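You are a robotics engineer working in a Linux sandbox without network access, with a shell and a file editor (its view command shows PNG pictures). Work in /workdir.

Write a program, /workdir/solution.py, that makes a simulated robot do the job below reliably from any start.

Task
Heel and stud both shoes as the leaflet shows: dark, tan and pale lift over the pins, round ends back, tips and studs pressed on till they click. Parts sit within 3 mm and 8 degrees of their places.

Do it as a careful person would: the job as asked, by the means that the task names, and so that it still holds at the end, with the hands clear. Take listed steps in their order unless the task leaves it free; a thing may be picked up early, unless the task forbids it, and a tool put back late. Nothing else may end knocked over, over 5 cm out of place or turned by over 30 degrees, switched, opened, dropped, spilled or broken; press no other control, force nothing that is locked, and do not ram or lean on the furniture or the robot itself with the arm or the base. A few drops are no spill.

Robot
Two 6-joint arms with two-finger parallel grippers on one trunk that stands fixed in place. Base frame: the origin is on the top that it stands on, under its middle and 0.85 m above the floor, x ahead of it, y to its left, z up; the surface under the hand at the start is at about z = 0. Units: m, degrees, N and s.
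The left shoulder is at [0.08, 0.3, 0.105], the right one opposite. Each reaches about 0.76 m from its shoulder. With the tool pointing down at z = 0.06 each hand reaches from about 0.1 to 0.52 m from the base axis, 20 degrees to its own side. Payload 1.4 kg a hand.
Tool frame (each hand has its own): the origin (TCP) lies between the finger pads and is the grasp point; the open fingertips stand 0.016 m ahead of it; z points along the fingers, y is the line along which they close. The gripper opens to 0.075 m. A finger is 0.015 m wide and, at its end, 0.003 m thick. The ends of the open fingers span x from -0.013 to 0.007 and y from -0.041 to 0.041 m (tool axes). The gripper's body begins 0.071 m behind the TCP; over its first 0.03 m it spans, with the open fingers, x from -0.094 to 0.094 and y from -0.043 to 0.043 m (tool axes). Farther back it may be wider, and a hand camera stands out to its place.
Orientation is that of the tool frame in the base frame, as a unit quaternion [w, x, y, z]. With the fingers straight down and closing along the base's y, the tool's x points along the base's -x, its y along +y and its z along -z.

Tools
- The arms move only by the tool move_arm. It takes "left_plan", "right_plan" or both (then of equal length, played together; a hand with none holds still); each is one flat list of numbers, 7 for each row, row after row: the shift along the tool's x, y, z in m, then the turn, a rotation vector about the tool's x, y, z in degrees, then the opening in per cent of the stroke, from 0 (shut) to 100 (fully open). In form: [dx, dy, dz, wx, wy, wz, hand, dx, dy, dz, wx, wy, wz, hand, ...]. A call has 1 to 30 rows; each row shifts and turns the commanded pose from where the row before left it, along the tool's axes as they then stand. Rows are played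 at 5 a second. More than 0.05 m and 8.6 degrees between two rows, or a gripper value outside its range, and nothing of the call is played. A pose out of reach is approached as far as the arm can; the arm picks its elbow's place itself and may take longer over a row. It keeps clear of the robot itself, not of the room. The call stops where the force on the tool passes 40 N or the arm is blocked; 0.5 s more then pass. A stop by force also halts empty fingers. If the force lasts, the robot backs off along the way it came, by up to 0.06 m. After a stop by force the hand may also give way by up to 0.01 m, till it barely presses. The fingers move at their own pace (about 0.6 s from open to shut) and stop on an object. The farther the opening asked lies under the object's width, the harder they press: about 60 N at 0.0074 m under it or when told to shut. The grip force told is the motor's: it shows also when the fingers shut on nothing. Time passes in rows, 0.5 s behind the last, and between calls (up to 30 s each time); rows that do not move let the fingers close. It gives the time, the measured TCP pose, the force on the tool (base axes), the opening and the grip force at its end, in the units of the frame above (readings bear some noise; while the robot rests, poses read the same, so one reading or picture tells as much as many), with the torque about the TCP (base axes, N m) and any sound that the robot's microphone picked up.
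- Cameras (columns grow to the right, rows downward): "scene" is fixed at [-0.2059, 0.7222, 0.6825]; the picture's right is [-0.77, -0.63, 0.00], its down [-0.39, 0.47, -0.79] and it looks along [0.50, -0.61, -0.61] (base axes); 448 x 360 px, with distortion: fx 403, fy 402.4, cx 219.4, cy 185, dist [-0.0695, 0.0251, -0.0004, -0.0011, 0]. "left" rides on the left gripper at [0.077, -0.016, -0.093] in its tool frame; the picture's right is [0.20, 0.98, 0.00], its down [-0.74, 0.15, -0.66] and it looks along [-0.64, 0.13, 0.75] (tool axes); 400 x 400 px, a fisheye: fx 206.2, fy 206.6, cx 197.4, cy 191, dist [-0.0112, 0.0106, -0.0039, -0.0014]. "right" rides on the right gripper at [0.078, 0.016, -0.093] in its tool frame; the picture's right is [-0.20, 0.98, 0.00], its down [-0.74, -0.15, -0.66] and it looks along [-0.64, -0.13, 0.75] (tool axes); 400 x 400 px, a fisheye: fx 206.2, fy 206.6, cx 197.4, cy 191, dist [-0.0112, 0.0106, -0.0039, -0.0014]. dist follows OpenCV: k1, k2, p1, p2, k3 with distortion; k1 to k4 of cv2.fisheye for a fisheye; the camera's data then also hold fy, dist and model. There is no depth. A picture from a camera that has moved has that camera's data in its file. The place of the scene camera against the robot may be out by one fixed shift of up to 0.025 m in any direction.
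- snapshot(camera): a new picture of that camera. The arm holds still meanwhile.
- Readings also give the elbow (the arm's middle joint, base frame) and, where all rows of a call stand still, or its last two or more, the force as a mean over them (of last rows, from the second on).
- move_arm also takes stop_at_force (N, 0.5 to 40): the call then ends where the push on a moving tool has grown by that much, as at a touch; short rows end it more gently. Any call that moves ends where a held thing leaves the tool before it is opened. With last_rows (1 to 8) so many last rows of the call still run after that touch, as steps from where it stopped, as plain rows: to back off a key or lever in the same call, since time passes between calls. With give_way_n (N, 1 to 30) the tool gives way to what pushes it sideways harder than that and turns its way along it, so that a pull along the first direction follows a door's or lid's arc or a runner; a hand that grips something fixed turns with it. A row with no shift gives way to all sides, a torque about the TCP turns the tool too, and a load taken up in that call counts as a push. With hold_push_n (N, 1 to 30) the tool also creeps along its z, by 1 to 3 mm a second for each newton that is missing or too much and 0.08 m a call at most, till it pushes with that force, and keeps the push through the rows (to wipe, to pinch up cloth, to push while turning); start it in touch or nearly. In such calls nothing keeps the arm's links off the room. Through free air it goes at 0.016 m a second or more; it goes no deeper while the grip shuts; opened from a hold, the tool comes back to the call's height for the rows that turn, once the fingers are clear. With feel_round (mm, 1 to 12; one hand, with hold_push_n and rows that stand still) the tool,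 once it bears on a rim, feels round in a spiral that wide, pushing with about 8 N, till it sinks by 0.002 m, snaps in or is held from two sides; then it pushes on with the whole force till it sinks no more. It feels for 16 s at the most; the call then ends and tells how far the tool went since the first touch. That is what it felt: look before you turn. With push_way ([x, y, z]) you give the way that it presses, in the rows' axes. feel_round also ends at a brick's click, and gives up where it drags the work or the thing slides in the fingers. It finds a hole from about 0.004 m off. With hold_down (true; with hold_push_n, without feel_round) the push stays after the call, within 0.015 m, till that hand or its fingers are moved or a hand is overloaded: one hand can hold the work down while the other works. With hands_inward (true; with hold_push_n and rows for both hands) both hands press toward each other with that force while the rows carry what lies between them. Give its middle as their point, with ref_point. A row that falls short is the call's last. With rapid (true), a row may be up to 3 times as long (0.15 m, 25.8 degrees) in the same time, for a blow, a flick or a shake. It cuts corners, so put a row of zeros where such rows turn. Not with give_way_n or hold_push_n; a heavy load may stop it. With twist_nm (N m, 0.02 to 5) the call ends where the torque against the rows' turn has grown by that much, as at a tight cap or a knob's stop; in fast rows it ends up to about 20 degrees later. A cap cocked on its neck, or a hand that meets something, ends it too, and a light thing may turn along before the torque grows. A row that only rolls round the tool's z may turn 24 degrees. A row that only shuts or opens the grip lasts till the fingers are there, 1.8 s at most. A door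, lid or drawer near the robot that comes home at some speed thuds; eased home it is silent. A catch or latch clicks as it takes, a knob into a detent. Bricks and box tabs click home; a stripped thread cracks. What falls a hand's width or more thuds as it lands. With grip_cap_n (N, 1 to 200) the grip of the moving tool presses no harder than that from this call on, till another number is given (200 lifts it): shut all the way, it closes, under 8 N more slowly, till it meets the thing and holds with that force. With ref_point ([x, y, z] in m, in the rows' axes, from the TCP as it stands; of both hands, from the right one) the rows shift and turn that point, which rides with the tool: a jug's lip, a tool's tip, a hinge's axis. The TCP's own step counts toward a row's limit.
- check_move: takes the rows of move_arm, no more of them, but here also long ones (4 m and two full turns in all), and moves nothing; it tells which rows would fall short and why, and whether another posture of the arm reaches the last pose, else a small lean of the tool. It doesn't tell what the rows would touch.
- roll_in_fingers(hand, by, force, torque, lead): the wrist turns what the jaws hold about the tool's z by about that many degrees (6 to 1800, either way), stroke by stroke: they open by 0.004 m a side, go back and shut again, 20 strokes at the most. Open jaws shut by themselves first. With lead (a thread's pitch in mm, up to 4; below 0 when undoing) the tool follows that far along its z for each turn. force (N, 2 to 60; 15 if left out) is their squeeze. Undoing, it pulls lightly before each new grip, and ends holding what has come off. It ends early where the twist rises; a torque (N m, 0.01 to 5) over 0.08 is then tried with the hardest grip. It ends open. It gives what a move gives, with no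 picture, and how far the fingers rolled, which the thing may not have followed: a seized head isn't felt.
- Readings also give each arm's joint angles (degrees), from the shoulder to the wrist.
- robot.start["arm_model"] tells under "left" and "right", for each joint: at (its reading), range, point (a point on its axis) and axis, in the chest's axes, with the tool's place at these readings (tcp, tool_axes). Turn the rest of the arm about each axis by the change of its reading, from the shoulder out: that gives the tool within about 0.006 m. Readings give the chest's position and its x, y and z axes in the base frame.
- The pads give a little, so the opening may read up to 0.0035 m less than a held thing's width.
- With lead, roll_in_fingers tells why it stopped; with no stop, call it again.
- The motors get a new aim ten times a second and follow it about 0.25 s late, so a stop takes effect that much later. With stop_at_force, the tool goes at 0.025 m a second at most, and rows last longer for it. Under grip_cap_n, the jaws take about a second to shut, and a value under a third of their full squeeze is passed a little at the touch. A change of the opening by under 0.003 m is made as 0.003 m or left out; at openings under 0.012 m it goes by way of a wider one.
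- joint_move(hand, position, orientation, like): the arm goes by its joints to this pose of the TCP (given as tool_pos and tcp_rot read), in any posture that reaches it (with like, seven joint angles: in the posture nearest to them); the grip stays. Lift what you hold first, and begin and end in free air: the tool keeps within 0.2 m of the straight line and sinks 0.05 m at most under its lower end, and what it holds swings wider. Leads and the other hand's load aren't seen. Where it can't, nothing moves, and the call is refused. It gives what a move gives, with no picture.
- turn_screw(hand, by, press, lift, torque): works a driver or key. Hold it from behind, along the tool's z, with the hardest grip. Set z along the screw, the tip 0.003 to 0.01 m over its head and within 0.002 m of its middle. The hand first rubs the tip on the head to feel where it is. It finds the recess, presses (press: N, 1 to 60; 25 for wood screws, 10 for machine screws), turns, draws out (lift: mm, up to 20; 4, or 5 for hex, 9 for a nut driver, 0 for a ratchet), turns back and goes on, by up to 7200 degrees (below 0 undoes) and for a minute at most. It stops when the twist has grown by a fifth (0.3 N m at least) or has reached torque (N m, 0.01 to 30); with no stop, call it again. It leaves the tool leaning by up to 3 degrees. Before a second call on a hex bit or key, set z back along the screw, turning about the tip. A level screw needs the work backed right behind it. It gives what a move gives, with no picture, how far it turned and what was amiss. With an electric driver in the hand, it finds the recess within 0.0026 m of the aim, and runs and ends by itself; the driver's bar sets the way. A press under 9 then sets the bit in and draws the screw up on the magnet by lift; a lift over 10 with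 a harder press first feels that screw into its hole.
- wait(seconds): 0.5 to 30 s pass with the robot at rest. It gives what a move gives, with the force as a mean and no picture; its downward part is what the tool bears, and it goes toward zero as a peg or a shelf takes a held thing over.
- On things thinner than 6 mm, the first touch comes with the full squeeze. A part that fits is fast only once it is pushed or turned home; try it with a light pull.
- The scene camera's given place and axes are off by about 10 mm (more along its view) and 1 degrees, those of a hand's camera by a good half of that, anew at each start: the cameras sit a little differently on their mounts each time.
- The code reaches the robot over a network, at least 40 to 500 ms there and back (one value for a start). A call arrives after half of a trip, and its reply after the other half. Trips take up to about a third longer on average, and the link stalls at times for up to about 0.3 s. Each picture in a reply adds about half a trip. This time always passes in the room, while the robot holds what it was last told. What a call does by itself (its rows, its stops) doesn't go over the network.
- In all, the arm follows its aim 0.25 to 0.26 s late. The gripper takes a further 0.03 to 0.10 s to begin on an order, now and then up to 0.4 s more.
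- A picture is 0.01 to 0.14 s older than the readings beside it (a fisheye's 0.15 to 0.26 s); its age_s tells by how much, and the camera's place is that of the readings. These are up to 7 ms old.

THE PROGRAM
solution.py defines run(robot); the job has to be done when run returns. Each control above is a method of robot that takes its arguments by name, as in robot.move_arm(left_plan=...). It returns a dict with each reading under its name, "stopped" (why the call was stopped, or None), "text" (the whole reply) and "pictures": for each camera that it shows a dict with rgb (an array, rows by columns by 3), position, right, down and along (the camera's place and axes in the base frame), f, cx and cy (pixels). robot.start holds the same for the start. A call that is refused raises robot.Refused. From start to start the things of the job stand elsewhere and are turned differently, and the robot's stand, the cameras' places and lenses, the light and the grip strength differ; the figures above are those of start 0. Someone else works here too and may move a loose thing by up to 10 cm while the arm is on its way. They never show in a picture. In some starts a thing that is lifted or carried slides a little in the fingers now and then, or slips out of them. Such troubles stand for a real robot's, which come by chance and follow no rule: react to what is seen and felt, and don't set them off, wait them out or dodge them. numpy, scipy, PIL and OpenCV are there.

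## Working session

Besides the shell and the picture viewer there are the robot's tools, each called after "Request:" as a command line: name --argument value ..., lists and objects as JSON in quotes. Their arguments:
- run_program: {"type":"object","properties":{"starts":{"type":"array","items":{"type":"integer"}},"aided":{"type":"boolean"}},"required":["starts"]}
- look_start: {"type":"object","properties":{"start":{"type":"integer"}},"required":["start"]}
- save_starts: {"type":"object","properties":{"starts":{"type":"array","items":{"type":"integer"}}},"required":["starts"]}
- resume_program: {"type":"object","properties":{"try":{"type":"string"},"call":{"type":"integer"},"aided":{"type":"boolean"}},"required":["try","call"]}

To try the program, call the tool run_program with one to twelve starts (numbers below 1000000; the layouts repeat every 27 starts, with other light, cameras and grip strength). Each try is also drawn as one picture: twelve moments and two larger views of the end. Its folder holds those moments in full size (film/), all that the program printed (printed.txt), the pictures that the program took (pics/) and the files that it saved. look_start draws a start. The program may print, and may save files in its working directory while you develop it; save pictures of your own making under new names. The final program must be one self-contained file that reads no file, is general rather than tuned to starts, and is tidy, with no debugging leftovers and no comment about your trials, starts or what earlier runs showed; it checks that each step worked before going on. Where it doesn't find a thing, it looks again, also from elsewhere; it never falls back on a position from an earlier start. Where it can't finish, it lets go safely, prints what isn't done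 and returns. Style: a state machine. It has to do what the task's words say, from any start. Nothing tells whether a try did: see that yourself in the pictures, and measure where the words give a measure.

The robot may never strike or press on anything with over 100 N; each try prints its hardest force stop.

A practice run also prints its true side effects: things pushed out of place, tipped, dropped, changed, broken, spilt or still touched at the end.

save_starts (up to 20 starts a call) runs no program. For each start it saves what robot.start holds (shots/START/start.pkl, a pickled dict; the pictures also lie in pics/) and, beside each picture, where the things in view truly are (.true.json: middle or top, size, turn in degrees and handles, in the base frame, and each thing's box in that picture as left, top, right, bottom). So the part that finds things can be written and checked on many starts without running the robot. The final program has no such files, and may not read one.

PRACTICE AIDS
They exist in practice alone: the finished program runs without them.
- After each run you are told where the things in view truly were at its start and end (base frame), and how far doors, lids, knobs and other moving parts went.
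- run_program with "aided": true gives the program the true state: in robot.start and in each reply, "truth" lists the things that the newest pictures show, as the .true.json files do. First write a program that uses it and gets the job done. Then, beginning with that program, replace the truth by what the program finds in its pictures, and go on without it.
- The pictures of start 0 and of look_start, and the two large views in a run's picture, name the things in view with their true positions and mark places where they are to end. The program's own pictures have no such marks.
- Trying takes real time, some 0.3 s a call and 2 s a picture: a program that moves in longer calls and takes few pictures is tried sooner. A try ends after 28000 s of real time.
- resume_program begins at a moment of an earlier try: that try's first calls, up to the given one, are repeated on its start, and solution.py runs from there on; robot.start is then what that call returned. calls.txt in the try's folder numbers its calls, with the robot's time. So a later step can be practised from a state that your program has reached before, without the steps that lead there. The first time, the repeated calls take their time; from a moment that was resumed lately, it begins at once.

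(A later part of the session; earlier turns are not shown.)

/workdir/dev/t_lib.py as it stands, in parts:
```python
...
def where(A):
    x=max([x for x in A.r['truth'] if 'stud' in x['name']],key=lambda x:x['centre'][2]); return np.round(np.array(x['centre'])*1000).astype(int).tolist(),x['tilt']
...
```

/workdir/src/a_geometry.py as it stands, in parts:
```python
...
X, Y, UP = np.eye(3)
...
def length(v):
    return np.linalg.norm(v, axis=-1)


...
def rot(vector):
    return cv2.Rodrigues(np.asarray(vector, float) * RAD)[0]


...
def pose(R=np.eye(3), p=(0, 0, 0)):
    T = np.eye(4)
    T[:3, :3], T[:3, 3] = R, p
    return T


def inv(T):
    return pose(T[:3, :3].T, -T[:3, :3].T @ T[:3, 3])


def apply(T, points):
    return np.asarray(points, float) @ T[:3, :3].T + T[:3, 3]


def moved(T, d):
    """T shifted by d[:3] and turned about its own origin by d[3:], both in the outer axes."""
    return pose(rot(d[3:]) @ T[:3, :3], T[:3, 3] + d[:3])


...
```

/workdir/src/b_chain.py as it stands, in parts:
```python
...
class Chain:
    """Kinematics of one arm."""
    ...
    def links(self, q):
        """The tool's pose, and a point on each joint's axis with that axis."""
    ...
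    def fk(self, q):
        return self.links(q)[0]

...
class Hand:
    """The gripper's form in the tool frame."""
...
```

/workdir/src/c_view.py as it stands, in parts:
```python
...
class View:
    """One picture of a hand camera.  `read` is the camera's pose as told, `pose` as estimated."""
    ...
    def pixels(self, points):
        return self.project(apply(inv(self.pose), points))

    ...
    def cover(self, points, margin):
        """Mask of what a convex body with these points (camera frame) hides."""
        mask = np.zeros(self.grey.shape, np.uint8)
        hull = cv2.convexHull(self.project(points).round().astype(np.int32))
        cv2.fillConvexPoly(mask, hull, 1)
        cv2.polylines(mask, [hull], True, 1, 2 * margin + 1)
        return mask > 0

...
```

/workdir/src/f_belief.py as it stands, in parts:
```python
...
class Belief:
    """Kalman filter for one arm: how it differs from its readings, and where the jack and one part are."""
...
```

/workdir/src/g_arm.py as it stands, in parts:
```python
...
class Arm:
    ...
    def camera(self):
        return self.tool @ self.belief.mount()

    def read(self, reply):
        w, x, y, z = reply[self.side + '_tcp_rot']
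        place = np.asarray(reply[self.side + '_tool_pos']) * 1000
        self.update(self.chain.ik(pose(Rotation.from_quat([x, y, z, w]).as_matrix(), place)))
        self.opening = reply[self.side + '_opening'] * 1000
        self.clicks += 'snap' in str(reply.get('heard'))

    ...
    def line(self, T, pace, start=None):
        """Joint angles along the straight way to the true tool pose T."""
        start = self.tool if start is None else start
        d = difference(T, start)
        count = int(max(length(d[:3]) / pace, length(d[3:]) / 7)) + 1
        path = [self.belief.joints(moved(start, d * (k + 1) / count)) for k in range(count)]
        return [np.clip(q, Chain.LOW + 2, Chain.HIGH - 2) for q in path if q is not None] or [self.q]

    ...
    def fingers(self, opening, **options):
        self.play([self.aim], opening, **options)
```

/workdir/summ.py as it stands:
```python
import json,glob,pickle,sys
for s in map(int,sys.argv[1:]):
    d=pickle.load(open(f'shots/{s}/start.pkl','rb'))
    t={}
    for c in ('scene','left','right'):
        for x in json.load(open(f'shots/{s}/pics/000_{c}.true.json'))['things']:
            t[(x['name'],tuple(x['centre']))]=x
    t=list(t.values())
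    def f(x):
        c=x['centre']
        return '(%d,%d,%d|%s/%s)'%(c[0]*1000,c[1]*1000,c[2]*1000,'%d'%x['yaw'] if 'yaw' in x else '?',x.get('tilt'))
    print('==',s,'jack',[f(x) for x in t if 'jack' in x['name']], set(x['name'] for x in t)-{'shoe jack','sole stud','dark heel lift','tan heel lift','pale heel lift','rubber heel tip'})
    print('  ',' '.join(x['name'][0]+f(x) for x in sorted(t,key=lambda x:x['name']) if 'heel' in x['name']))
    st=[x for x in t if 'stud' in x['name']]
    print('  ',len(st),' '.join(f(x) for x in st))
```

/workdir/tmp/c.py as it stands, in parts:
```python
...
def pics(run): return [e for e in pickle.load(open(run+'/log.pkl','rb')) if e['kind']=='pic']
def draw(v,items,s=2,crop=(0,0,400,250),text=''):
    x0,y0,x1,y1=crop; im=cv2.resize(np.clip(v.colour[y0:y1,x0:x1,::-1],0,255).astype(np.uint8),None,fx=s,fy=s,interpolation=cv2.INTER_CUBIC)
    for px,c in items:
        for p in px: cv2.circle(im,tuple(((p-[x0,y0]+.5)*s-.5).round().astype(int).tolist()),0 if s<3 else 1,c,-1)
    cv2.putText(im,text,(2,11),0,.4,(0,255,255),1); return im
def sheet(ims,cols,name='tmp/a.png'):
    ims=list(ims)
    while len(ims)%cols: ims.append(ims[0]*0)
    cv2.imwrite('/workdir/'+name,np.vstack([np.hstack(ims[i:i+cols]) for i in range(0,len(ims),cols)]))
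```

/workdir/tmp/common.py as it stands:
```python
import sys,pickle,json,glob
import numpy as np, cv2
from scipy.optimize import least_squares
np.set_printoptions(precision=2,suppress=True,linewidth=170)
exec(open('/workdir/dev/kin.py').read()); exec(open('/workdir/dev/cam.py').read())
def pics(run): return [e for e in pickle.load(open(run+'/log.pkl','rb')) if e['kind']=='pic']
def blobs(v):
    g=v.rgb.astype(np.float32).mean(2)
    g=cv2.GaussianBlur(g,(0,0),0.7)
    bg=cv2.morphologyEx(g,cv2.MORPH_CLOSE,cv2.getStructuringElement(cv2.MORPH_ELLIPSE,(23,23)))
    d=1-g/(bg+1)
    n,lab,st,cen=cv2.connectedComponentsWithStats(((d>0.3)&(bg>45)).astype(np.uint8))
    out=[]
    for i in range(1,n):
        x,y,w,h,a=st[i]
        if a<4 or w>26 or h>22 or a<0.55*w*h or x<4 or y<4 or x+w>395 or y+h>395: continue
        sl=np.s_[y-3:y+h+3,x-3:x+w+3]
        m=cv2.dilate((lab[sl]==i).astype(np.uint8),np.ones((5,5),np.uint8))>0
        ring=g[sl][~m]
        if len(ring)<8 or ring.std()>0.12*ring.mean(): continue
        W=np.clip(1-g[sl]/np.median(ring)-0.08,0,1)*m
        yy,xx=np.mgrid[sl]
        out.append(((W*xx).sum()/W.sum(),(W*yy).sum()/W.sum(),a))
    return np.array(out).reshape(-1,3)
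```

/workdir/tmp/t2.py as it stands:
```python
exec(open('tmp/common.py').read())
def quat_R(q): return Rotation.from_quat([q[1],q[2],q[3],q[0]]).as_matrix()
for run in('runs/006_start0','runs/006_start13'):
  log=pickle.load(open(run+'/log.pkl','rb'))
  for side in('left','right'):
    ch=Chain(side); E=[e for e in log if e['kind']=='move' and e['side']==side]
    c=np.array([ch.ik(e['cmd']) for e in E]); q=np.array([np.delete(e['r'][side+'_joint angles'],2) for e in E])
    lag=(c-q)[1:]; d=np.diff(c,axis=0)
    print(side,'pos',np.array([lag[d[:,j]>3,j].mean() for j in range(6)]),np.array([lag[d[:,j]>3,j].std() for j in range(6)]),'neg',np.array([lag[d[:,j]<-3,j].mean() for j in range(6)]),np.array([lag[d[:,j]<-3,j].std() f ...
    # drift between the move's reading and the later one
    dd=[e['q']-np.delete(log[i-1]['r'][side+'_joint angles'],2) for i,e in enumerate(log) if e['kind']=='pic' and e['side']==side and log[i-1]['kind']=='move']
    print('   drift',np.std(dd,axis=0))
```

```bash
cd /workdir && cat src/g_arm.py src/h_bench.py dev/rec.py dev/c1.py tmp/c.py tmp/dry.py build.sh
```

```text
# ---------------------------------------------------------------------------- moving an arm

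class Stopped(Exception):
    """A move ended before its last row."""


class Arm:
    """One arm with its camera.  The joints are soft, so aims lead the wanted readings by their friction."""
    LAG = np.array([[-0.33, -0.6, -0.9, -0.55, -0.5, -0.35], [0.33, 0.6, 0.5, 0.55, 0.5, 0.35]])
    GIVE = 1 / np.array([64, 64, 64, 8, 8, 8]) / RAD
    ROW_SHIFT, ROW_TURN = 45.0, 8.2

    def __init__(self, robot, side):
        self.robot, self.side = robot, side
        self.chain = Chain(side)
        self.belief = Belief(self.chain)
        self.lag = self.LAG.copy()
        self.q, self.way = None, np.zeros(6)
        self.grip, self.held, self.clicks = Hand.STROKE, None, 0
        self.read(robot.start)
        self.aim = self.q.copy()

    @property
    def tool(self):
        return self.belief.tool(self.q, self.way)

    @property
    def camera(self):
        return self.tool @ self.belief.mount()

    def read(self, reply):
        w, x, y, z = reply[self.side + '_tcp_rot']
        place = np.asarray(reply[self.side + '_tool_pos']) * 1000
        self.update(self.chain.ik(pose(Rotation.from_quat([x, y, z, w]).as_matrix(), place)))
        self.opening = reply[self.side + '_opening'] * 1000
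        self.clicks += 'snap' in str(reply.get('heard'))

    def update(self, q):
        if self.q is not None:
            travel = np.where(np.abs(q - self.q) > 0.1, q - self.q, 0)
            self.way = np.clip(self.way + travel / 0.17, -1, 1)
            self.belief.wander(travel)
        self.q = q

    def look(self, picture=None):
        view = View(picture or self.robot.snapshot(camera=self.side)['pictures'][self.side])
        self.update(self.chain.ik(view.read @ inv(self.chain.camera)))
        view.pose = self.camera
        for finger in Hand.fingers(self.opening):
            view.free &= ~view.cover(apply(inv(self.belief.mount()), finger), 2)
        return view

    def play(self, aims, grip=None, **options):
        """Command these joint angles, one a row, and an opening in mm."""
        self.grip = self.grip if grip is None else float(np.clip(grip, 0, Hand.STROKE))
        aims = self.ramp([self.aim, *aims], self.ROW_SHIFT + 4, self.ROW_TURN + 0.3)
        for first in range(0, len(aims), 30):
            poses = [self.chain.fk(q) for q in [self.aim, *aims[first:first + 30]]]
            plan = []
            for before, after in zip(poses, poses[1:]):
                step = inv(before) @ after
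                plan += [*step[:3, 3] / 1000, *rotvec(step[:3, :3]), 100 * self.grip / Hand.STROKE]
            reply = self.robot.move_arm(**{self.side + '_plan': [float(value) for value in plan]}, **options)
            self.read(reply)
            self.aim = aims[first:first + 30][-1]
            if reply['stopped']:
                self.aim = self.q.copy()
                raise Stopped(reply['stopped'])

    def ramp(self, corners, shift=ROW_SHIFT, turn=ROW_TURN):
        """Joint angles that lead through the corners in steps no longer than given, without the first."""
        rows = []
        for a, b in zip(corners, corners[1:]):
            count = 1
            while True:
                poses = [self.chain.fk(q) for q in np.linspace(a, b, count + 1)]
                steps = np.array([difference(T, S) for S, T in zip(poses, poses[1:])])
                excess = max(length(steps[:, :3]).max() / shift, length(steps[:, 3:]).max() / turn)
                if excess <= 1:
                    break
                count = max(count + 1, int(count * excess))
            rows += list(np.linspace(a, b, count + 1)[1:])
        return rows

    def follow(self, path, grip=None):
        """Make the readings follow a path of joint angles, and come to rest at its end."""
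        last, way, lead, aims = self.q, self.way, self.aim - self.q, []
        for q in path:
            turning = np.abs(q - last) > 0.12
            way = np.where(turning, np.sign(q - last), way)
            last = np.where(turning, q, last)
            lead = np.where(turning, np.where(way > 0, self.lag[1], self.lag[0]), lead)
            aims.append(last + lead - self.belief.x[Belief.PLAY] * way * (last != self.q))
        start = self.q
        self.play(aims + aims[-1:], grip)
        for joint in np.flatnonzero((path[-1] - start) * way > 1):
            side = int(way[joint] > 0)
            seen = self.LAG[side, joint] + np.clip(self.aim - self.q - self.LAG[side], -0.5, 0.5)[joint]
            self.lag[side, joint] += 0.2 * (seen - self.lag[side, joint])
        self.way = way

    def line(self, T, pace, start=None):
        """Joint angles along the straight way to the true tool pose T."""
        start = self.tool if start is None else start
        d = difference(T, start)
        count = int(max(length(d[:3]) / pace, length(d[3:]) / 7)) + 1
        path = [self.belief.joints(moved(start, d * (k + 1) / count)) for k in range(count)]
        return [np.clip(q, Chain.LOW + 2, Chain.HIGH - 2) for q in path if q is not None] or [self.q]

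    def steer(self, T, pace=12.0, grip=None):
        self.follow(self.line(T, pace), grip)

    def anchor(self):
        """Tie the commanded pose, which drifts from call to call, to the aim again."""
        T = self.chain.fk(self.aim)
        x, y, z, w = Rotation.from_matrix(T[:3, :3]).as_quat()
        try:
            self.read(self.robot.joint_move(hand=self.side, position=(T[:3, 3] / 1000).tolist(),
                                            orientation=[w, x, y, z]))
        except self.robot.Refused:
            pass

    def pushing(self, q, at, force):
        """The aim that makes the tool point `at` push with a force while the joints stand at q."""
        return q + self.GIVE * self.chain.torques(q, at, force)

    def fingers(self, opening, **options):
        self.play([self.aim], opening, **options)


# ---------------------------------------------------------------------------- what is in an arm's way

class Part:
    """A loose part and what is known about it."""

    def __init__(self, shape, T):
        self.shape, self.T = shape, T
        self.tries, self.effort = 0, 0

    @property
    def middle(self):
        return apply(self.T, self.shape.middle)


class Bench:
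    """The table as one arm knows it, and that arm's ways over it.

    The ground between the robot, the jack and the parts seen so far counts as open.  Beyond it
    anything may stand, so walls are supposed to rise from its rim.
    """
    CLUTTER_HEIGHT, WALL_SLOPE, RIM = 24.0, 1.5, 25.0

    def __init__(self, arm, jack):
        self.arm, self.jack = arm, jack
        self.parts, self.clutter = [], None
        self.ground = np.zeros((0, 2))
        self.to_jack = None
        tool = arm.tool[:3, 3]
        self.widen([[60, 300], [60, -300], tool[:2], tool[:2] * [1, -1]])

    def widen(self, points):
        both = np.vstack([self.ground, points]).astype(np.float32)
        self.ground = cv2.convexHull(both)[:, 0].astype(float)
        self.outward = unit(np.roll(self.ground, -1, 0) - self.ground)[:, ::-1] * [1, -1]

    def beyond(self, points):
        """How far points lie outside the open ground."""
        return (points[..., :2] @ self.outward.T - (self.ground * self.outward).sum(1)).max(-1)

    def distance(self, points, but=None):
        """Distance of points from everything but the table top and one part."""
        rise = np.maximum(self.beyond(points) - self.RIM, -100) * self.WALL_SLOPE
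        distances = [np.where(rise > 0, (points[..., 2] - rise) / 1.8, np.hypot(rise / self.WALL_SLOPE, points[..., 2])),
                     column_distance(points, [-30, 0], 40, 900)]
        for side in (1, -1):
            distances += [box_distance(points, [20, 300 * side - 105, -20], [105, 300 * side + 105, 12]),
                          column_distance(points, [60, 300 * side], 45, 150)]
        if self.to_jack is None:
            distances.append(box_distance(points, [60, -180, 0], [480, 240, 150]))
        else:
            distances.append(self.jack.distance(apply(self.to_jack, points)))
        for part in self.parts:
            if part is not but:
                distances.append(box_distance(apply(inv(part.T), points), part.shape.low - 5 * UP, part.shape.high + 5 * UP))
        if self.clutter is not None:
            beside = self.clutter.query(points[..., :2], distance_upper_bound=30)[0]
            distances.append(np.hypot(np.minimum(beside, 60), np.maximum(points[..., 2] - self.CLUTTER_HEIGHT, 0)) - 2)
        return np.min(distances, 0)

    def gaps(self, q, opening, but=None, load=None):
        """Room left round each ball of the hand (and of its load) at the readings q."""
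        centres, radii = Hand.balls(opening, self.arm.chain.sign)
        if load is not None:
            centres, radii = np.vstack([centres, load]), np.r_[radii, np.zeros(len(load))]
        belief = self.arm.belief
        T, joints, _ = self.arm.chain.links(q + belief.x[Belief.OFFSET])
        motor = joints[4] + 55 * unit(np.cross(UP, np.cross(joints[3] - joints[1], UP))) - 10 * UP
        points = apply(belief.stand(), np.vstack([apply(T, centres), joints[3:5], motor]))
        gaps = np.minimum(self.distance(points, but), np.where(np.r_[centres[:, 2], -99, -99, -99] > -20, 99, points[:, 2] - 8))
        return gaps - np.r_[radii, 40, 40, 35]

    def cost(self, T, opening, but=None, room=12.0):
        """How bad a tool pose is: infinite out of reach, large where the hand comes near things."""
        q = self.arm.belief.joints(T)
        margin = self.arm.chain.margin(q)
        if margin < 3:
            return np.inf
        lack = np.maximum(room - self.gaps(q, opening, but), 0)
        return lack.max() ** 2 / 4 + lack.sum() / 10 + max(8 - margin, 0) + length(q - self.arm.q) / 25

    def vantage(self, target, distance, leans=(10, 25), room=25.0):
        """A good tool pose from which the camera has the target in plain view, or None."""
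        at = self.arm.chain.camera[:3, 3] + distance * rot(-12 * Y)[:, 2]
        radial = bearing(target - self.arm.chain.base)
        best, least = None, np.inf
        for heading in radial + np.arange(-100, 101, 25):
            for rank, lean in enumerate(leans):
                T = tool_pose(target, heading, lean, at)
                cost = self.cost(T, Hand.STROKE, room=room) + 3 * rank
                if cost < least and self.to_jack is not None:
                    eye = apply(self.to_jack @ T, self.arm.chain.camera[:3, 3])
                    cost += 200 * self.jack.hides(apply(self.to_jack, [target]), eye, 30)[0]
                if cost < least:
                    best, least = T, cost
        return best

    def travel(self, T, grip=None, load=None, but=None):
        """Go to T: up, across at the lowest height that is clear, and down."""
        arm = self.arm
        opening = max(arm.opening, arm.grip if grip is None else grip)
        start, goal = arm.tool, arm.belief.joints(T)
        best, most = None, -np.inf
        for height in (0, 45, 70, 100, 135, 170, 195, 220, 250):
            ends = [shifted(S, UP * max(height - S[2, 3], 0)) for S in (start, T)]
            rise = arm.line(ends[0], 30, start) if height > start[2, 3] + 3 else [arm.q]
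            fall = arm.line(ends[1], 30, T)[::-1] + [goal] if height > T[2, 3] + 3 else [goal]
            across = arm.ramp([rise[-1], fall[0]])
            probes = np.linspace(rise[-1], fall[0], 2 * len(across) + 1)
            gap = min(self.gaps(q, opening, but, load).min() for q in probes)
            if gap > most + 2:
                best, most = rise + across + fall[1:], gap
            if gap > 14:
                break
        before = best[-2] if len(best) > 1 else arm.q
        arm.follow(best[:-1] + [goal + 0.3 * (before - goal), goal], grip)


# ======== practice recorder
import pickle, time
LOG = []
OUT = open('verbose.txt', 'w')
np.set_printoptions(precision=1, suppress=True, linewidth=200)
def note(*a): print(*a, file=OUT, flush=True)
class Recorder:
    def __init__(s, robot): s.robot, s.start, s.Refused = robot, robot.start, robot.Refused; LOG.append(('start', {}, robot.start)); s.truth = robot.start.get('truth'); s.clock = 0
    def __getattr__(s, name):
        def call(**kw):
            try: r = getattr(s.robot, name)(**kw)
            except s.robot.Refused as ex: LOG.append((name, kw, str(ex))); note('REFUSED', name, ex); raise
            LOG.append((name, kw, r)); s.truth = r.get('truth') or s.truth; s.clock = r.get('clock', s.clock)
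            return r
        return call
DATA = []
def main(robot):
    jack = Jack(); benches = []
    _follow = Arm.follow
    def follow(s, path, grip=None):
        q0, t0, a0 = s.q.copy(), robot.clock, s.aim.copy(); _follow(s, path, grip)
        note(s.side[0], 'follow', len(path), 'dt %.1f' % (robot.clock - t0), 'err', s.q - path[-1], 'tool', s.tool[:3, 3])
        DATA.append(dict(kind='follow', side=s.side, q0=q0, aim0=a0, path=path, q=s.q.copy(), aim=s.aim.copy(), way=s.way.copy()))
    Arm.follow = follow
    def keep(arm, view, tag, **kw):
        view.pose = arm.camera
        DATA.append(dict(kind='pic', tag=tag, side=arm.side, pic=LOG[-1][2]['pictures'][arm.side], pose=view.pose, q=arm.q.copy(), way=arm.way.copy(), x=arm.belief.x.copy(), P=arm.belief.P.copy(), jack=arm.belief.thing(Belief.JACK), opening=arm.opening, truth=LOG[-1][2].get('truth'), **kw))
    TJ = [x for x in robot.start['truth'] if 'jack' in x['name']][0]
    for side in ('left', 'right'):
        arm = Arm(robot, side); b = arm.belief; bench = Bench(arm, jack); s = arm.chain.sign
        v = arm.look(robot.start['pictures'][side]); f = Sighting(v, Fingers(arm.opening), *b.expect(None, arm.q, arm.way), v.open); b.learn(None, arm.q, arm.way, f)
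        J = pose(rot(UP * (TJ['yaw'] + 90)), [TJ['centre'][0] * 1000, TJ['centre'][1] * 1000, 0]); b.place(b.JACK, J, [10, 10, .1, .05, .05, 3])
        for n, (heading, lean, p) in enumerate(((-60, 35, [250, 120, 215]), (-100, 20, [215, 140, 185]), (-20, 40, [330, 130, 190]))):
            p = np.array(p, float) * [1, s, 1] + ([0, 0, 0] if n == 0 else [J[0, 3] - 235, J[1, 3], 0])
            bench.travel(tool_pose(p, heading * s, lean)); v = arm.look()
            f = Sighting(v, jack, *b.expect(b.JACK, arm.q, arm.way)); note('jack', f.share, f.count, f.holes, f.surprise)
            if f.share > .5: b.learn(b.JACK, arm.q, arm.way, f); bench.to_jack = inv(b.thing(b.JACK))
            keep(arm, v, 'jack')
        G = b.thing(b.JACK) @ inv(J); seen = {}
        for target in ([340, 330 * s + 30, 10], [190, 300 * s + 30, 10]):
            bench.travel(bench.vantage(np.array(target, float), 245, (5, 15, 25))); arm.anchor(); v = arm.look(); keep(arm, v, 'survey')
        for r in LOG:
            for x in (r[2].get('truth') or []) if isinstance(r[2], dict) else []:
                if ('stud' if s < 0 else 'heel ') in x['name'] and 'board' not in x['name']: seen[tuple(np.round(x['centre'], 2))] = x
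        for x in seen.values(): bench.parts.append(Part(STUD if s < 0 else HEELS[0], G @ pose(rot(UP * (x['yaw'] + 90)), np.array(x['centre']) * 1000)))
        bench.widen([p.T[:2, 3] for p in bench.parts])
        todo = list(zip(bench.parts, seen.values()))
        odd = [t for t in todo if t[1]['tilt'] != 0 or (s > 0 and (t[1]['yaw'] != -90 and t[1]['centre'][2] < .012))]
        rest = sorted([t for t in todo if all(t is not o for o in odd)], key=lambda t: t[1]['centre'][1] * -s)
        for part, x in odd + rest[:2 if s < 0 else 1]:
            bench.travel(bench.vantage(part.T[:3, 3], 150 if s < 0 else 170)); arm.anchor(); v = arm.look(); keep(arm, v, 'top', target=x)
            if s < 0:
                opts = [tool_pose(part.T[:3, 3] + 25 * UP, h, 35, Hand.pinch(35, 3)) for h in range(-180, 180, 15)]
                bench.travel(min(opts, key=lambda T: bench.cost(T, 40, part)), 40, but=part); v = arm.look(); keep(arm, v, 'near', target=x)
        bench.travel(tool_pose([300, 320 * s, 150], 0, 15), 75)
def run(robot):
    t = time.time()
    try: main(Recorder(robot))
    finally: pickle.dump(DATA, open('log.pkl', 'wb')); print('real', time.time() - t, time.ctime(t), 'robot', LOG[-1][2].get('clock'), 'cpu', time.process_time())
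import sys,pickle,json,glob,time
for f in sorted(glob.glob('/workdir/src/*.py')): exec(compile(open(f).read(),f,'exec'))
np.set_printoptions(precision=2,suppress=True,linewidth=190)
def pics(run): return [e for e in pickle.load(open(run+'/log.pkl','rb')) if e['kind']=='pic']
def draw(v,items,s=2,crop=(0,0,400,250),text=''):
    x0,y0,x1,y1=crop; im=cv2.resize(np.clip(v.colour[y0:y1,x0:x1,::-1],0,255).astype(np.uint8),None,fx=s,fy=s,interpolation=cv2.INTER_CUBIC)
    for px,c in items:
        for p in px: cv2.circle(im,tuple(((p-[x0,y0]+.5)*s-.5).round().astype(int).tolist()),0 if s<3 else 1,c,-1)
    cv2.putText(im,text,(2,11),0,.4,(0,255,255),1); return im
def sheet(ims,cols,name='tmp/a.png'):
    ims=list(ims)
    while len(ims)%cols: ims.append(ims[0]*0)
    cv2.imwrite('/workdir/'+name,np.vstack([np.hstack(ims[i:i+cols]) for i in range(0,len(ims),cols)]))
# kinematic dry run with the start pictures
import pickle,json,sys,numpy as np,os,importlib.util
os.chdir('/workdir/tmp'); sp=importlib.util.spec_from_file_location('sol','/workdir/solution.py'); S=importlib.util.module_from_spec(sp); sp.loader.exec_module(S)
from scipy.spatial.transform import Rotation
st=sys.argv[1]
class R:
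    class Refused(Exception): pass
    def __init__(s):
        s.start=pickle.load(open(f'/workdir/shots/{st}/start.pkl','rb')); s.start['truth']=[x for x in json.load(open(f'/workdir/shots/{st}/pics/000_scene.true.json'))['things']+json.load(open(f'/workdir/shots/{st}/pics/000_right.true.json'))['things'] if 'yaw' in x]
        s.T={k:S.pose(Rotation.from_quat(np.roll(s.start[k+'_tcp_rot'],-1)).as_matrix(),np.array(s.start[k+'_tool_pos'])*1000) for k in('left','right')}; s.t=0; s.o={'left':.075,'right':.075}
    def rep(s):
        r={'stopped':None,'clock':s.t}
        for k,T in s.T.items(): r[k+'_tool_pos']=T[:3,3]/1000; r[k+'_tcp_rot']=np.roll(Rotation.from_matrix(T[:3,:3]).as_quat(),1); r[k+'_opening']=s.o[k]
        return r
    def move_arm(s,**kw):
        for k in s.T:
            for row in np.reshape(kw.get(k+'_plan',[]),(-1,7)):
                assert np.linalg.norm(row[:3])<.05 and np.linalg.norm(row[3:6])<8.6
                s.T[k]=s.T[k]@S.pose(S.rot(row[3:6]),row[:3]*1000); s.t+=.2; s.o[k]=row[6]*.00075
        s.t+=.7; return s.rep()
    def joint_move(s,**kw): s.t+=1; return s.rep()
    def snapshot(s,camera):
        p=dict(s.start['pictures'][camera]); C=s.T[camera]@S.Chain(camera).camera; p.update(position=C[:3,3]/1000,right=C[:3,0],down=C[:3,1],along=C[:3,2],rgb=p['rgb']*0+100); return {'pictures':{camera:p}}
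S.run(R())
#!/bin/bash
# ./build.sh            -> clean solution.py ; ./build.sh dev/hook.py [more] -> practice build
cd /workdir; cat src/*.py "$@" > solution.py; python3 -m py_compile solution.py
```

View /workdir/start0/pics/000_scene.png

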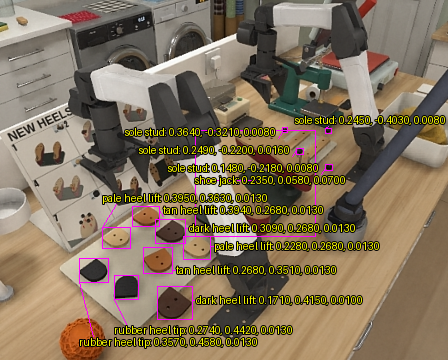

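```bash
cd /workdir && cat > tmp/v1.py <<'E'
exec(open('/workdir/tmp/c.py').read())
ims=[]
for st in (2,24):
    D=pics(f'runs/018_start{st}')
    print(st,[(e['side'][0],e['tag']) for e in D])
    for e in D:
        if e['tag']=='survey':
            v=View(e['pic']); ims.append(draw(v,[],1,(0,0,400,260),f"{st} {e['side']}"))
sheet(ims,4)
E
python3 tmp/v1.py; python3 summ.py 24 | head -40
```

```text
2 [('l', 'jack'), ('l', 'jack'), ('l', 'jack'), ('l', 'survey'), ('l', 'survey'), ('l', 'top'), ('l', 'top'), ('r', 'jack'), ('r', 'jack'), ('r', 'jack'), ('r', 'survey'), ('r', 'survey'), ('r', 'top'), ('r', 'near'), ('r', 'top'), ('r', 'near'), ('r', 'top'), ('r', 'near'), ('r', 'top'), ('r', 'near'), ('r', 'top'), ('r', 'near'), ('r', 'top'), ('r', 'near'), ('r', 'top'), ('r', 'near')]
24 [('l', 'jack'), ('l', 'jack'), ('l', 'jack'), ('l', 'survey'), ('l', 'survey'), ('l', 'top'), ('l', 'top'), ('l', 'top'), ('r', 'jack'), ('r', 'jack'), ('r', 'jack'), ('r', 'survey'), ('r', 'survey'), ('r', 'top'), ('r', 'near'), ('r', 'top'), ('r', 'near'), ('r', 'top'), ('r', 'near'), ('r', 'top'), ('r', 'near')]
== 24 jack ['(283,45,70|-88/0)'] set()
   d(233,364,13|167/13) d(236,463,13|-47/0) p(445,363,13|-90/0) p(277,268,13|-90/0) r(394,438,13|98/0) r(342,368,13|72/0) t(185,239,5|-162/0) t(444,268,13|-90/0)
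   7 (317,-176,15|-132/41) (245,-284,16|-116/0) (391,-410,8|148/0) (300,-303,16|39/0) (307,-362,16|-6/0) (189,-159,8|79/0) (381,-146,8|-1/0)
```

View /workdir/tmp/a.png

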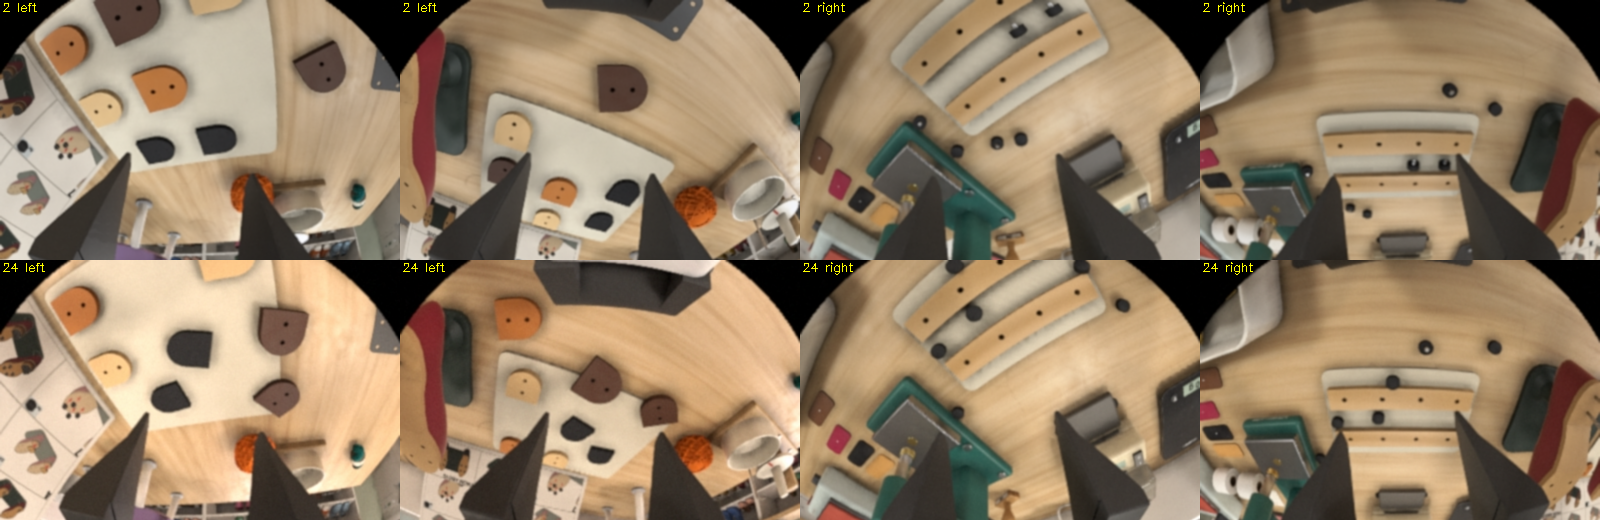

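```bash
cd /workdir && cat dev/t7.py dev/t_lib.py dev/t2.py; cat dev/c2.py
```

```text
AIM=[57.634736291774466, -31.754828424358724, 117.81206783517796, 72.51251856395417, 76.48810659759565, -30.540428875397637]
def wobble(A,pt,N,r,turns,q=None):
    q=A.q.copy() if q is None else q; J=jac(A.ch,q,pt); n=6*turns
    A.play([q+SOFT*(J.T@[r*min(1,(i+1)/6)*np.cos(i*np.pi/3),r*min(1,(i+1)/6)*np.sin(i*np.pi/3),-N]) for i in range(n)]+[q+SOFT*(J.T@[0,0,-N])])
def main(robot):
    L=Arm(robot,'left',K0[0,'left']); L.aim=np.array(AIM); L.grip=0; L.way=np.sign(L.aim-L.q)
    LIFT=np.array([.0015,0,.0136]); heel=np.array([.148,.158,.1445]); bias=np.zeros(3)
    def tip():
        x=max([x for x in L.r['truth'] if 'tip' in x['name']],key=lambda x:x['centre'][2]); return np.round(np.array(x['centre'])*1000),x['yaw'],x['tilt']
    bias=(tip()[0]/1000-apply(L.T,LIFT))*[1,1,0]
    for off in ((2,0),(-2,0),(0,2),(0,-2),(0,0),(3,0)):
        P=holding(heel+[off[0]/1000,off[1]/1000,0]-bias,-90,20,LIFT)
        L.go(up(L.T,0.008),0.004); jump(L,L.b.joints(up(P,0.02))); L.go(up(P,0.010),.004); L.go(up(P,0.003),0.003); a=tip()
        L.nudge([0,0,-0.009],0.002); b=tip(); wobble(L,LIFT,3,3,2); print(off,a,b,tip(),L.r.get('heard')); L.play(L.ramp(L.aim,L.q,0.02))
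    if tip()[0][2]>143:
        P=holding(heel-bias,-90,20,LIFT); L.go(up(L.T,0.008),0.004); L.go(up(P,0.010),.004); L.go(up(P,0.003),0.003); L.nudge([0,0,-0.009],0.002); wobble(L,LIFT,3,3,2)
    q=L.q.copy(); J=jac(L.ch,q,LIFT)
    for F in (6,12,18,24,0):
        aim=q+SOFT*(J.T@[0,0,-F]); L.play(L.ramp(L.aim,aim,0.015)+[aim]); print(F,tip(),L.r['left_force'],L.r.get('heard'))
    L.fingers(80); print('open',tip(),L.r.get('heard')); L.go(up(L.T,0.04),0.01); L.snap('tip'); L.go(tool_pose([.25,.3,.2],0,25,60))
    A=Arm(robot,'right',K0[0,'right']); AL=35
    HEAD=np.array([.004,0,.0135]); END=HEAD+0.0115*np.array([np.sin(np.radians(AL)),0,np.cos(np.radians(AL))])
    G=holding([.367,-.244,.0115],10,AL,HEAD)
    A.go(up(G,0.10),grip=50); A.go(up(G,0.04)); A.go(up(G,0.012),.01); A.go(G,0.004); A.snap('grasp')
    A.fingers(0,grip_cap_n=40); A.go(up(G,0.03),0.01); A.go(up(G,0.19))
    for hole in (np.array([.3012,-.024,.1355]),np.array([.3012,.176,.1355])):
        h=np.degrees(np.arctan2(hole[1]+.3,hole[0]-.06)); f=np.array([np.cos(np.radians(h)),np.sin(np.radians(h)),0]); s=np.cross(UP,f); bias=np.zeros(3)
        A.go(up(holding(hole,h,50,END),0.035))
        for n,side in enumerate((0,1.5,-1.5,0,1.5,-1.5)):
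            P=holding(hole+f*0.005+s*side/1000-bias,h,50,END)
            jump(A,A.b.joints(up(P,0.02))); A.go(up(P,0.010),.004); A.go(up(P,0.003),0.003)
            def show(t):
                x,ti=where(A); e=np.array(x)-hole*1000+f*8*np.sin(np.radians(ti)); r=(apply(A.T,END)+bias-hole)*1000
                print('   ',t,'f %.1f s %.1f z %d tilt %d | read %.1f %.1f %.1f'%(e@f,e@s,x[2],ti,r@f,r@s,r[2])); return (e-r)*[1,1,0]/1000
            print(hole[1],side); e=show('hover'); bias=bias+e/(n+1)
            if n==0: A.snap('hover')
            A.nudge([0,0,-(apply(A.T,END)[2]-hole[2])-0.005],0.002); show('land')
            q=A.q.copy(); J=jac(A.ch,q,END); T=A.ch.fk(q)
            def at(back,F): return A.ch.ik(pose(T[:3,:3],T[:3,3]-f*back))+SOFT*(J.T@F)
            A.play([at(i*0.001,-3.5*UP-f*2*min(1,i/4)+s*1.5*[1,0,-1,0][i%4]) for i in range(13)]); show('drag')
            T=A.ch.fk(A.q); c=apply(T,END); rows=[]
            for i in range(14):
                R=turn(s,13*min(1,max(0,i-2)/10)); q=A.ch.ik(pose(R@T[:3,:3],c+R@(T[:3,3]-c))); w=2.0*(i<13)
                rows.append(q+SOFT*(jac(A.ch,q,END).T@(-6*UP+w*(f*np.cos(i*np.pi/3)+s*np.sin(i*np.pi/3)))))
            A.play(rows); show('upright')
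            if n==0: A.snap('upright')
            A.play(A.ramp(A.aim,A.q,0.02)); A.go(up(A.T,0.015),0.004)
def jac(ch,q,pt):
    p=apply(ch.fk(q),pt); return np.array([(apply(ch.fk(q+d*.01),pt)-p)/np.radians(.01) for d in np.eye(6)]).T
SOFT=np.degrees(1/np.array([64,64,64,8,8,8.]))
STUD=[.0048,0,.0133]
def holding(centre,heading,lean,local):
    T=tool_pose([0,0,0],heading,lean); T[:3,3]=np.array(centre)-T[:3,:3]@np.array(local); return T
def where(A):
    x=max([x for x in A.r['truth'] if 'stud' in x['name']],key=lambda x:x['centre'][2]); return np.round(np.array(x['centre'])*1000).astype(int).tolist(),x['tilt']
def jump(A,q):
    P=A.ch.fk(q); x,y,z,w=Rotation.from_matrix(P[:3,:3]).as_quat(); t=A.r['clock']
    try: r=A.robot.joint_move(hand=A.side,position=P[:3,3].tolist(),orientation=[w,x,y,z])
    except A.robot.Refused as ex: print('refused',ex); return
    A.read(r); A.aim=np.array(q); note('jump',round(r['clock']-t,1),'lag',A.aim-A.q,r['right_force'],where(A),r['stopped'],r['text'].split('\n')[-3:])
AIM=[48.71600027133664, -5.238494561724333, 108.77146318644904, 37.9243078630327, 88.30113321749023, 1.053669400647568]
def jac(ch,q,pt):
    p=apply(ch.fk(q),pt); return np.array([(apply(ch.fk(q+d*.01),pt)-p)/np.radians(.01) for d in np.eye(6)]).T
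SOFT=np.degrees(1/np.array([80,80,80,10,10,10.]))
STUD=[.0048,0,.0133]
def holding(centre,heading,lean,local):
    T=tool_pose([0,0,0],heading,lean); T[:3,3]=np.array(centre)-T[:3,:3]@np.array(local); return T
def where(A):
    x=max([x for x in A.r['truth'] if 'stud' in x['name']],key=lambda x:x['centre'][2]); return np.round(np.array(x['centre'])*1000).astype(int).tolist(),x['tilt']
def main(robot):
    A=Arm(robot,'right',K0[0,'right']); A.aim=np.array(AIM); A.grip=0; A.way=np.sign(A.aim-A.q)
    hole=np.array([.302,-.024]); rng=np.random.default_rng(0); inside=None
    def peck(off):
        P=holding([*(hole+off),0.1465],48.7,40,STUD)
        A.go(up(A.T,0.012),0.004); A.go(up(P,0.02)); A.go(up(P,0.012),.004);  A.go(up(P,0.003),0.003); a=where(A); ta=A.T[:3,3]*1000
        A.nudge([0,0,-0.004],0.002); b=where(A); A.nudge([0,0,-0.006],0.002); c=where(A)
        print(np.round(off*1000,1),ta,a,b,c,A.r['right_force']); return c[0][2]
    for i in range(24):
        off=rng.uniform(-.003,.003,2)+[.001,-.001]
        if peck(off)<141: inside=off
    for i in range(5):
        if peck(inside)<141: break
    q=A.q.copy(); J=jac(A.ch,q,STUD)
    for F in (3,6,9,12,15,18,21,24,27,30,15,0):
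        aim=q+SOFT*(J.T@[0,0,-F]); A.play(A.ramp(A.aim,aim,0.01)+[aim]*2,tag='F%d'%F); print(F,where(A),A.r['right_mean force'],A.q-q,A.r.get('heard'))
    A.snap('pressed'); A.fingers(45); A.go(up(A.T,0.02),.005); A.snap('clear'); print(where(A))
def run(robot):
    arm = Arm(robot, 'right'); ch = arm.chain; out = []; rng = np.random.default_rng(0); T0 = ch.fk(arm.q); n = 0
    while len(out) < 500:
        p = [rng.uniform(100, 260), rng.uniform(-450, -120), rng.uniform(10, 90)]; h = rng.uniform(-180, 180); l = rng.choice([-30, -6, 10, 20, 35, 35])
        if len(out) >= 400: p = [rng.uniform(90, 200), rng.uniform(-120, 200), rng.uniform(100, 200)]; l = rng.choice([10, 20, 30])
        T = tool_pose(p, h, l); q = ch.ik(T)
        if ch.margin(q) < 2: continue
        poses = [ch.fk(x) for x in np.linspace(arm.q, q, 4)]; plan = []
        for a, b in zip(poses, poses[1:]):
            s = inv(a) @ b; plan += [*s[:3, 3] / 1000, *rotvec(s[:3, :3]), 60]
        try: r = robot.check_move(right_plan=[float(x) for x in plan])
        except robot.Refused as ex: r = {'text': 'REFUSED ' + str(ex)}
        out.append((p, h, l, q, r))
    import pickle; pickle.dump(out, open('log.pkl', 'wb'))
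```

```bash
cd /workdir && cat > tmp/sc.py <<'E'
exec(open('/workdir/tmp/c.py').read())
D=pickle.load(open('runs/019_start0/log.pkl','rb'))
ch=Chain('right')
txt=lambda r: r['text'] if isinstance(r,dict) else str(r)
bad=np.array(['body' in txt(d[4]) for d in D])
print([txt(d[4])[:260] for d in D if 'body' in txt(d[4])][:2])
F=[]
for p,h,l,q,r in D:
    T,pts,ax=ch.links(q); F.append([apply(T,[85,18,-103]),T[:3,3],apply(T,[-98,0,-80]),apply(T,[-44,0,-80]),pts[4],pts[3]])
F=np.array(F); np.save('tmp/scF.npy',F); 
im=np.full((500,1500,3),255,np.uint8)
for k in range(3):
  for f,b in zip(F[:400,k],bad[:400]):
    r=length(f[:2]-[60,-300]); cv2.circle(im,(int(k*500+r*1.4),int(480-f[2]*1.8)),3,(0,0,255) if b else (0,160,0),-1)
  for r in range(0,350,50): cv2.line(im,(int(k*500+r*1.4),0),(int(k*500+r*1.4),500),(200,200,200))
  for z in range(0,260,50): cv2.line(im,(k*500,int(480-z*1.8)),(k*500+490,int(480-z*1.8)),(200,200,200))
cv2.imwrite('tmp/a.png',im)
print(bad[:400].sum(),bad[400:].sum())
E
python3 tmp/sc.py
```

```text
["right hand would fall short: row 3 (row 3: the arm would meet the robot's body; short by 0.024 m and 5.0 degrees; no clear posture reaches the last pose from here; it does with the tool turned by [-11.0, 8.0, -6.0] degrees about the base axes)", "right hand would fall short: row 3 (row 3: the arm would meet the robot's body; short by 0.059 m and 30.0 degrees; no clear posture reaches the last pose from here)"]
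151 0
```

View /workdir/tmp/a.png

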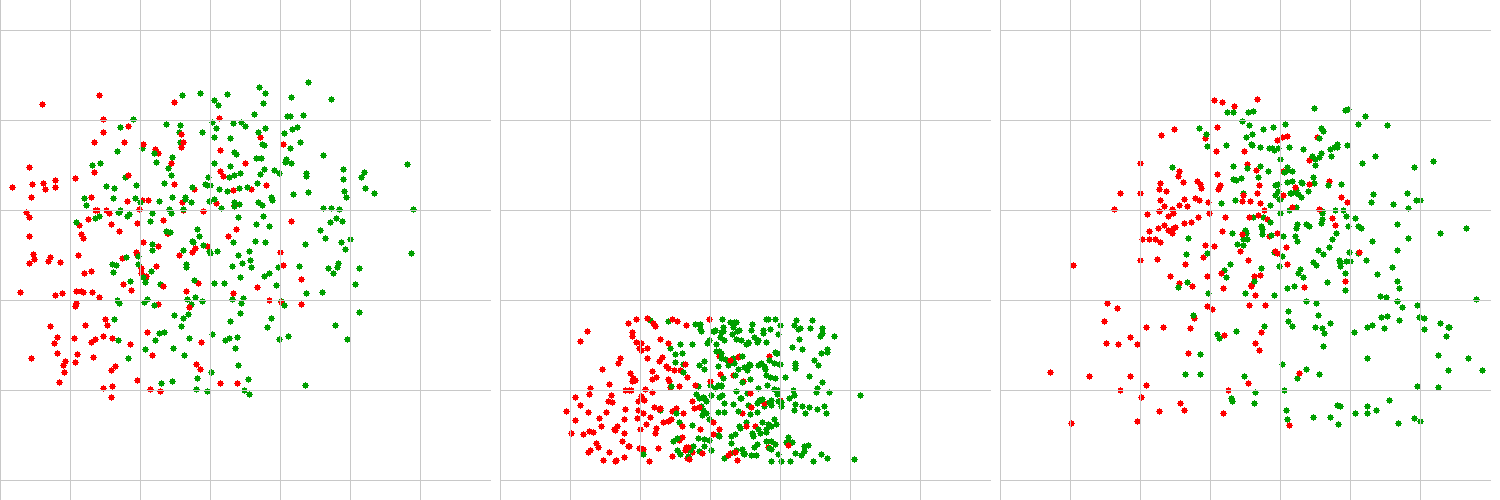

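```bash
cd /workdir && cat > tmp/sc2.py <<'E'
exec(open('/workdir/tmp/c.py').read())
D=pickle.load(open('runs/019_start0/log.pkl','rb'))[:400]
ch=Chain('right')
txt=lambda r: r['text'] if isinstance(r,dict) else str(r)
bad=np.array(['body' in txt(d[4]) for d in D])
last=np.array(['row 3:' in txt(d[4]) for d in D]); print(bad.sum(),last.sum())
L=[[85,18,-103],[0,0,0],[-98,0,-80],[-44,0,-80],[-44,0,-165.6],[-44,0,-40]]
F=np.array([apply(ch.fk(d[3]),L) for d in D]); r=length(F[...,:2]-[60,-300])
rng=np.random.default_rng(0); best=None
for rep in range(30):
    t=rng.uniform(40,130,len(L))
    for it in range(6):
        for k in range(len(L)):
            c=[]
            for v in range(0,180,2):
                u=t.copy(); u[k]=v; ok=(r>u).all(1); c.append(((ok&bad).sum()*2+(~ok&~bad).sum(),v))
            t[k]=min(c)[1]
    ok=(r>t).all(1); e=((ok&bad).sum(),(~ok&~bad).sum())
    if best is None or 2*e[0]+e[1]<best[0]: best=(2*e[0]+e[1],e,t.copy())
print(best); t=best[2]; ok=(r>t).all(1)
for i in np.flatnonzero(ok&bad): d=D[i]; print(np.round(d[0]),round(d[1]),d[2],np.round(d[3]),r[i].round(),F[i,:,2].round(),txt(d[4])[76:110])
E
python3 tmp/sc2.py
```

```text
151 149
(np.int64(32), (np.int64(8), np.int64(16)), array([ 78., 112.,   0., 136., 106.,   0.]))
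[ 122. -413.   52.] 25 -30 [-20.  -6. 140.  69. 111. -41.] [111. 128. 185. 155. 182. 145.] [183.  52.  72.  99. 173.  64.] dy; short by 0.01 m and 1.0 degree
[ 114. -433.   28.] -150 -6 [-90. -19. 145.  58.  85.  60.] [169. 143. 189. 159. 163. 157.] [139.  28.  97. 103. 188.  63.] dy; short by 0.014 m and 7.0 degre
[ 105. -123.   30.] -165 -30 [116. -13. 150.  50. 119. -77.] [180. 182. 164. 160. 163. 162.] [161.  30.  50.  77. 151.  42.] dy; short by 0.02 m and 14.0 degre
[ 140. -150.   11.] 173 10 [  67.  -18.  145.   56.   80. -107.] [215. 170. 159. 161. 165. 160.] [ 97.  11. 106.  97. 181.  58.] dy; short by 0.005 m and 3.0 degre
[ 149. -385.   38.] -120 -6 [-67. -24. 145.  63.  85.  53.] [145. 123. 180. 144. 149. 142.] [149.  38. 107. 113. 198.  73.] dy; short by 0.006 m and 3.0 degre
[ 107. -165.   41.] 142 35 [ 47. -28. 146.  66.  55. -97.] [144. 143. 157. 140. 136. 147.] [ 76.  41. 162. 131. 201.  99.] dy; short by 0.019 m and 8.0 degre
[ 168. -178.   14.] 12 35 [ 65. -41. 159.  39. 117.  48.] [115. 163. 192. 156. 121. 174.] [ 49.  14. 135. 104. 174.  72.] dy; short by 0.02 m and 3.0 degree
[ 234. -190.   19.] 18 35 [ 38. -35. 157.  24. 101.  16.] [ 98. 206. 240. 197. 150. 219.] [ 55.  19. 141. 110. 180.  77.] dy; short by 0.01 m and 2.0 degree
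```

```bash
cd /workdir && cat > tmp/sc2.py <<'E'
exec(open('/workdir/tmp/c.py').read())
D=pickle.load(open('runs/019_start0/log.pkl','rb'))[:400]
ch=Chain('right')
txt=lambda r: r['text'] if isinstance(r,dict) else str(r)
bad=np.array(['body' in txt(d[4]) for d in D])
def seg(p,a,b):
    t=np.clip((p-a)@(b-a)/((b-a)@(b-a)),0,1); return length(p-a-t[:,None]*(b-a))
L=np.array([[85,18,-103],[0,0,0],[-98,0,-80],[-44,0,-80],[-44,0,-165.6],[8,0,-80]])
R=[]
for d in D:
    T,pts,ax=ch.links(d[3]); P=np.vstack([apply(T,L),pts[3]])
    R.append(np.r_[length(P[:,:2]-[60,-300]),seg(P,pts[1],pts[2]),300-d[3][2]])
r=np.array(R); rng=np.random.default_rng(0); res=[]
for rep in range(40):
    t=np.where(rng.random(r.shape[1])<.3,np.percentile(r,15,axis=0),0)
    for it in range(5):
        for k in rng.permutation(len(t)):
            others=np.delete(r>t,k,1).all(1); vs=np.arange(0,220,2); ok=others&(r[:,k]>vs[:,None])
            t[k]=vs[((ok&bad).sum(1)*2+(~ok&~bad).sum(1)+1.5*(vs>0)).argmin()]
    ok=(r>t).all(1); e=((ok&bad).sum(),(~ok&~bad).sum()); res.append((int(2*e[0]+e[1]),int(e[0]),int(e[1]),t.astype(int).tolist()))
for x in sorted(res)[:40:4]: print(x)
E
python3 tmp/sc2.py
```

```text
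(25, 7, 11, [0, 0, 0, 136, 0, 0, 0, 62, 108, 0, 0, 0, 0, 0, 142])
(25, 7, 11, [0, 120, 0, 136, 0, 0, 0, 62, 0, 0, 0, 0, 0, 146, 0])
(26, 7, 12, [0, 96, 0, 140, 0, 0, 0, 62, 0, 0, 0, 0, 88, 146, 0])
(26, 10, 6, [0, 120, 0, 0, 0, 0, 0, 62, 0, 0, 110, 126, 0, 0, 0])
(28, 5, 18, [0, 0, 0, 140, 0, 0, 0, 62, 0, 0, 128, 0, 0, 0, 142])
(28, 5, 18, [0, 0, 0, 140, 0, 0, 0, 62, 0, 0, 128, 0, 0, 146, 0])
(30, 7, 16, [78, 112, 0, 136, 0, 0, 0, 0, 0, 0, 0, 124, 0, 0, 0])
(30, 8, 14, [0, 0, 0, 0, 0, 112, 0, 62, 0, 0, 122, 0, 0, 146, 0])
(31, 10, 11, [78, 112, 0, 0, 0, 0, 0, 0, 0, 0, 110, 0, 0, 146, 0])
(34, 6, 22, [80, 0, 0, 0, 0, 0, 0, 0, 0, 0, 128, 0, 0, 146, 0])
```

```bash
cd /workdir && cat >> tmp/c.py <<'E'
def jack_true(st):
    TJ=[x for x in json.load(open(f'/workdir/shots/{st%27}/pics/000_scene.true.json'))['things'] if 'jack' in x['name']][0]
    return pose(rot(UP*(TJ['yaw']+90)),[TJ['centre'][0]*1000,TJ['centre'][1]*1000,0])
def view_of(e):
    v=View(e['pic']); v.pose=e['pose']; ch=Chain(e['side']); M=ch.camera@moved(pose(),e['x'][Belief.MOUNT])
    for f in Hand.fingers(e['opening']): v.free&=~v.cover(apply(inv(M),f),2)
    return v
E
cat > tmp/v2.py <<'E'
exec(open('/workdir/tmp/c.py').read())
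ims=[]
for st in (2,4,6,24):
    for e in pics(f'runs/018_start{st}'):
        if e['side']=='right' and e['tag'] in('top','near'):
            v=view_of(e); G=e['jack']@inv(jack_true(st)); t=e['target']; p=v.pixels(apply(G,np.array(t['centre'])*1000)).round().astype(int)
            p=np.clip(p,26,370)
            ims.append(draw(v,[],3,(p[0]-26,p[1]-26,p[0]+26,p[1]+26),f"{st} t{t['tilt']} z{t['centre'][2]*1000:.0f}"))
print(len(ims)); sheet(ims,10)
E
python3 tmp/v2.py
```

```text
32
```

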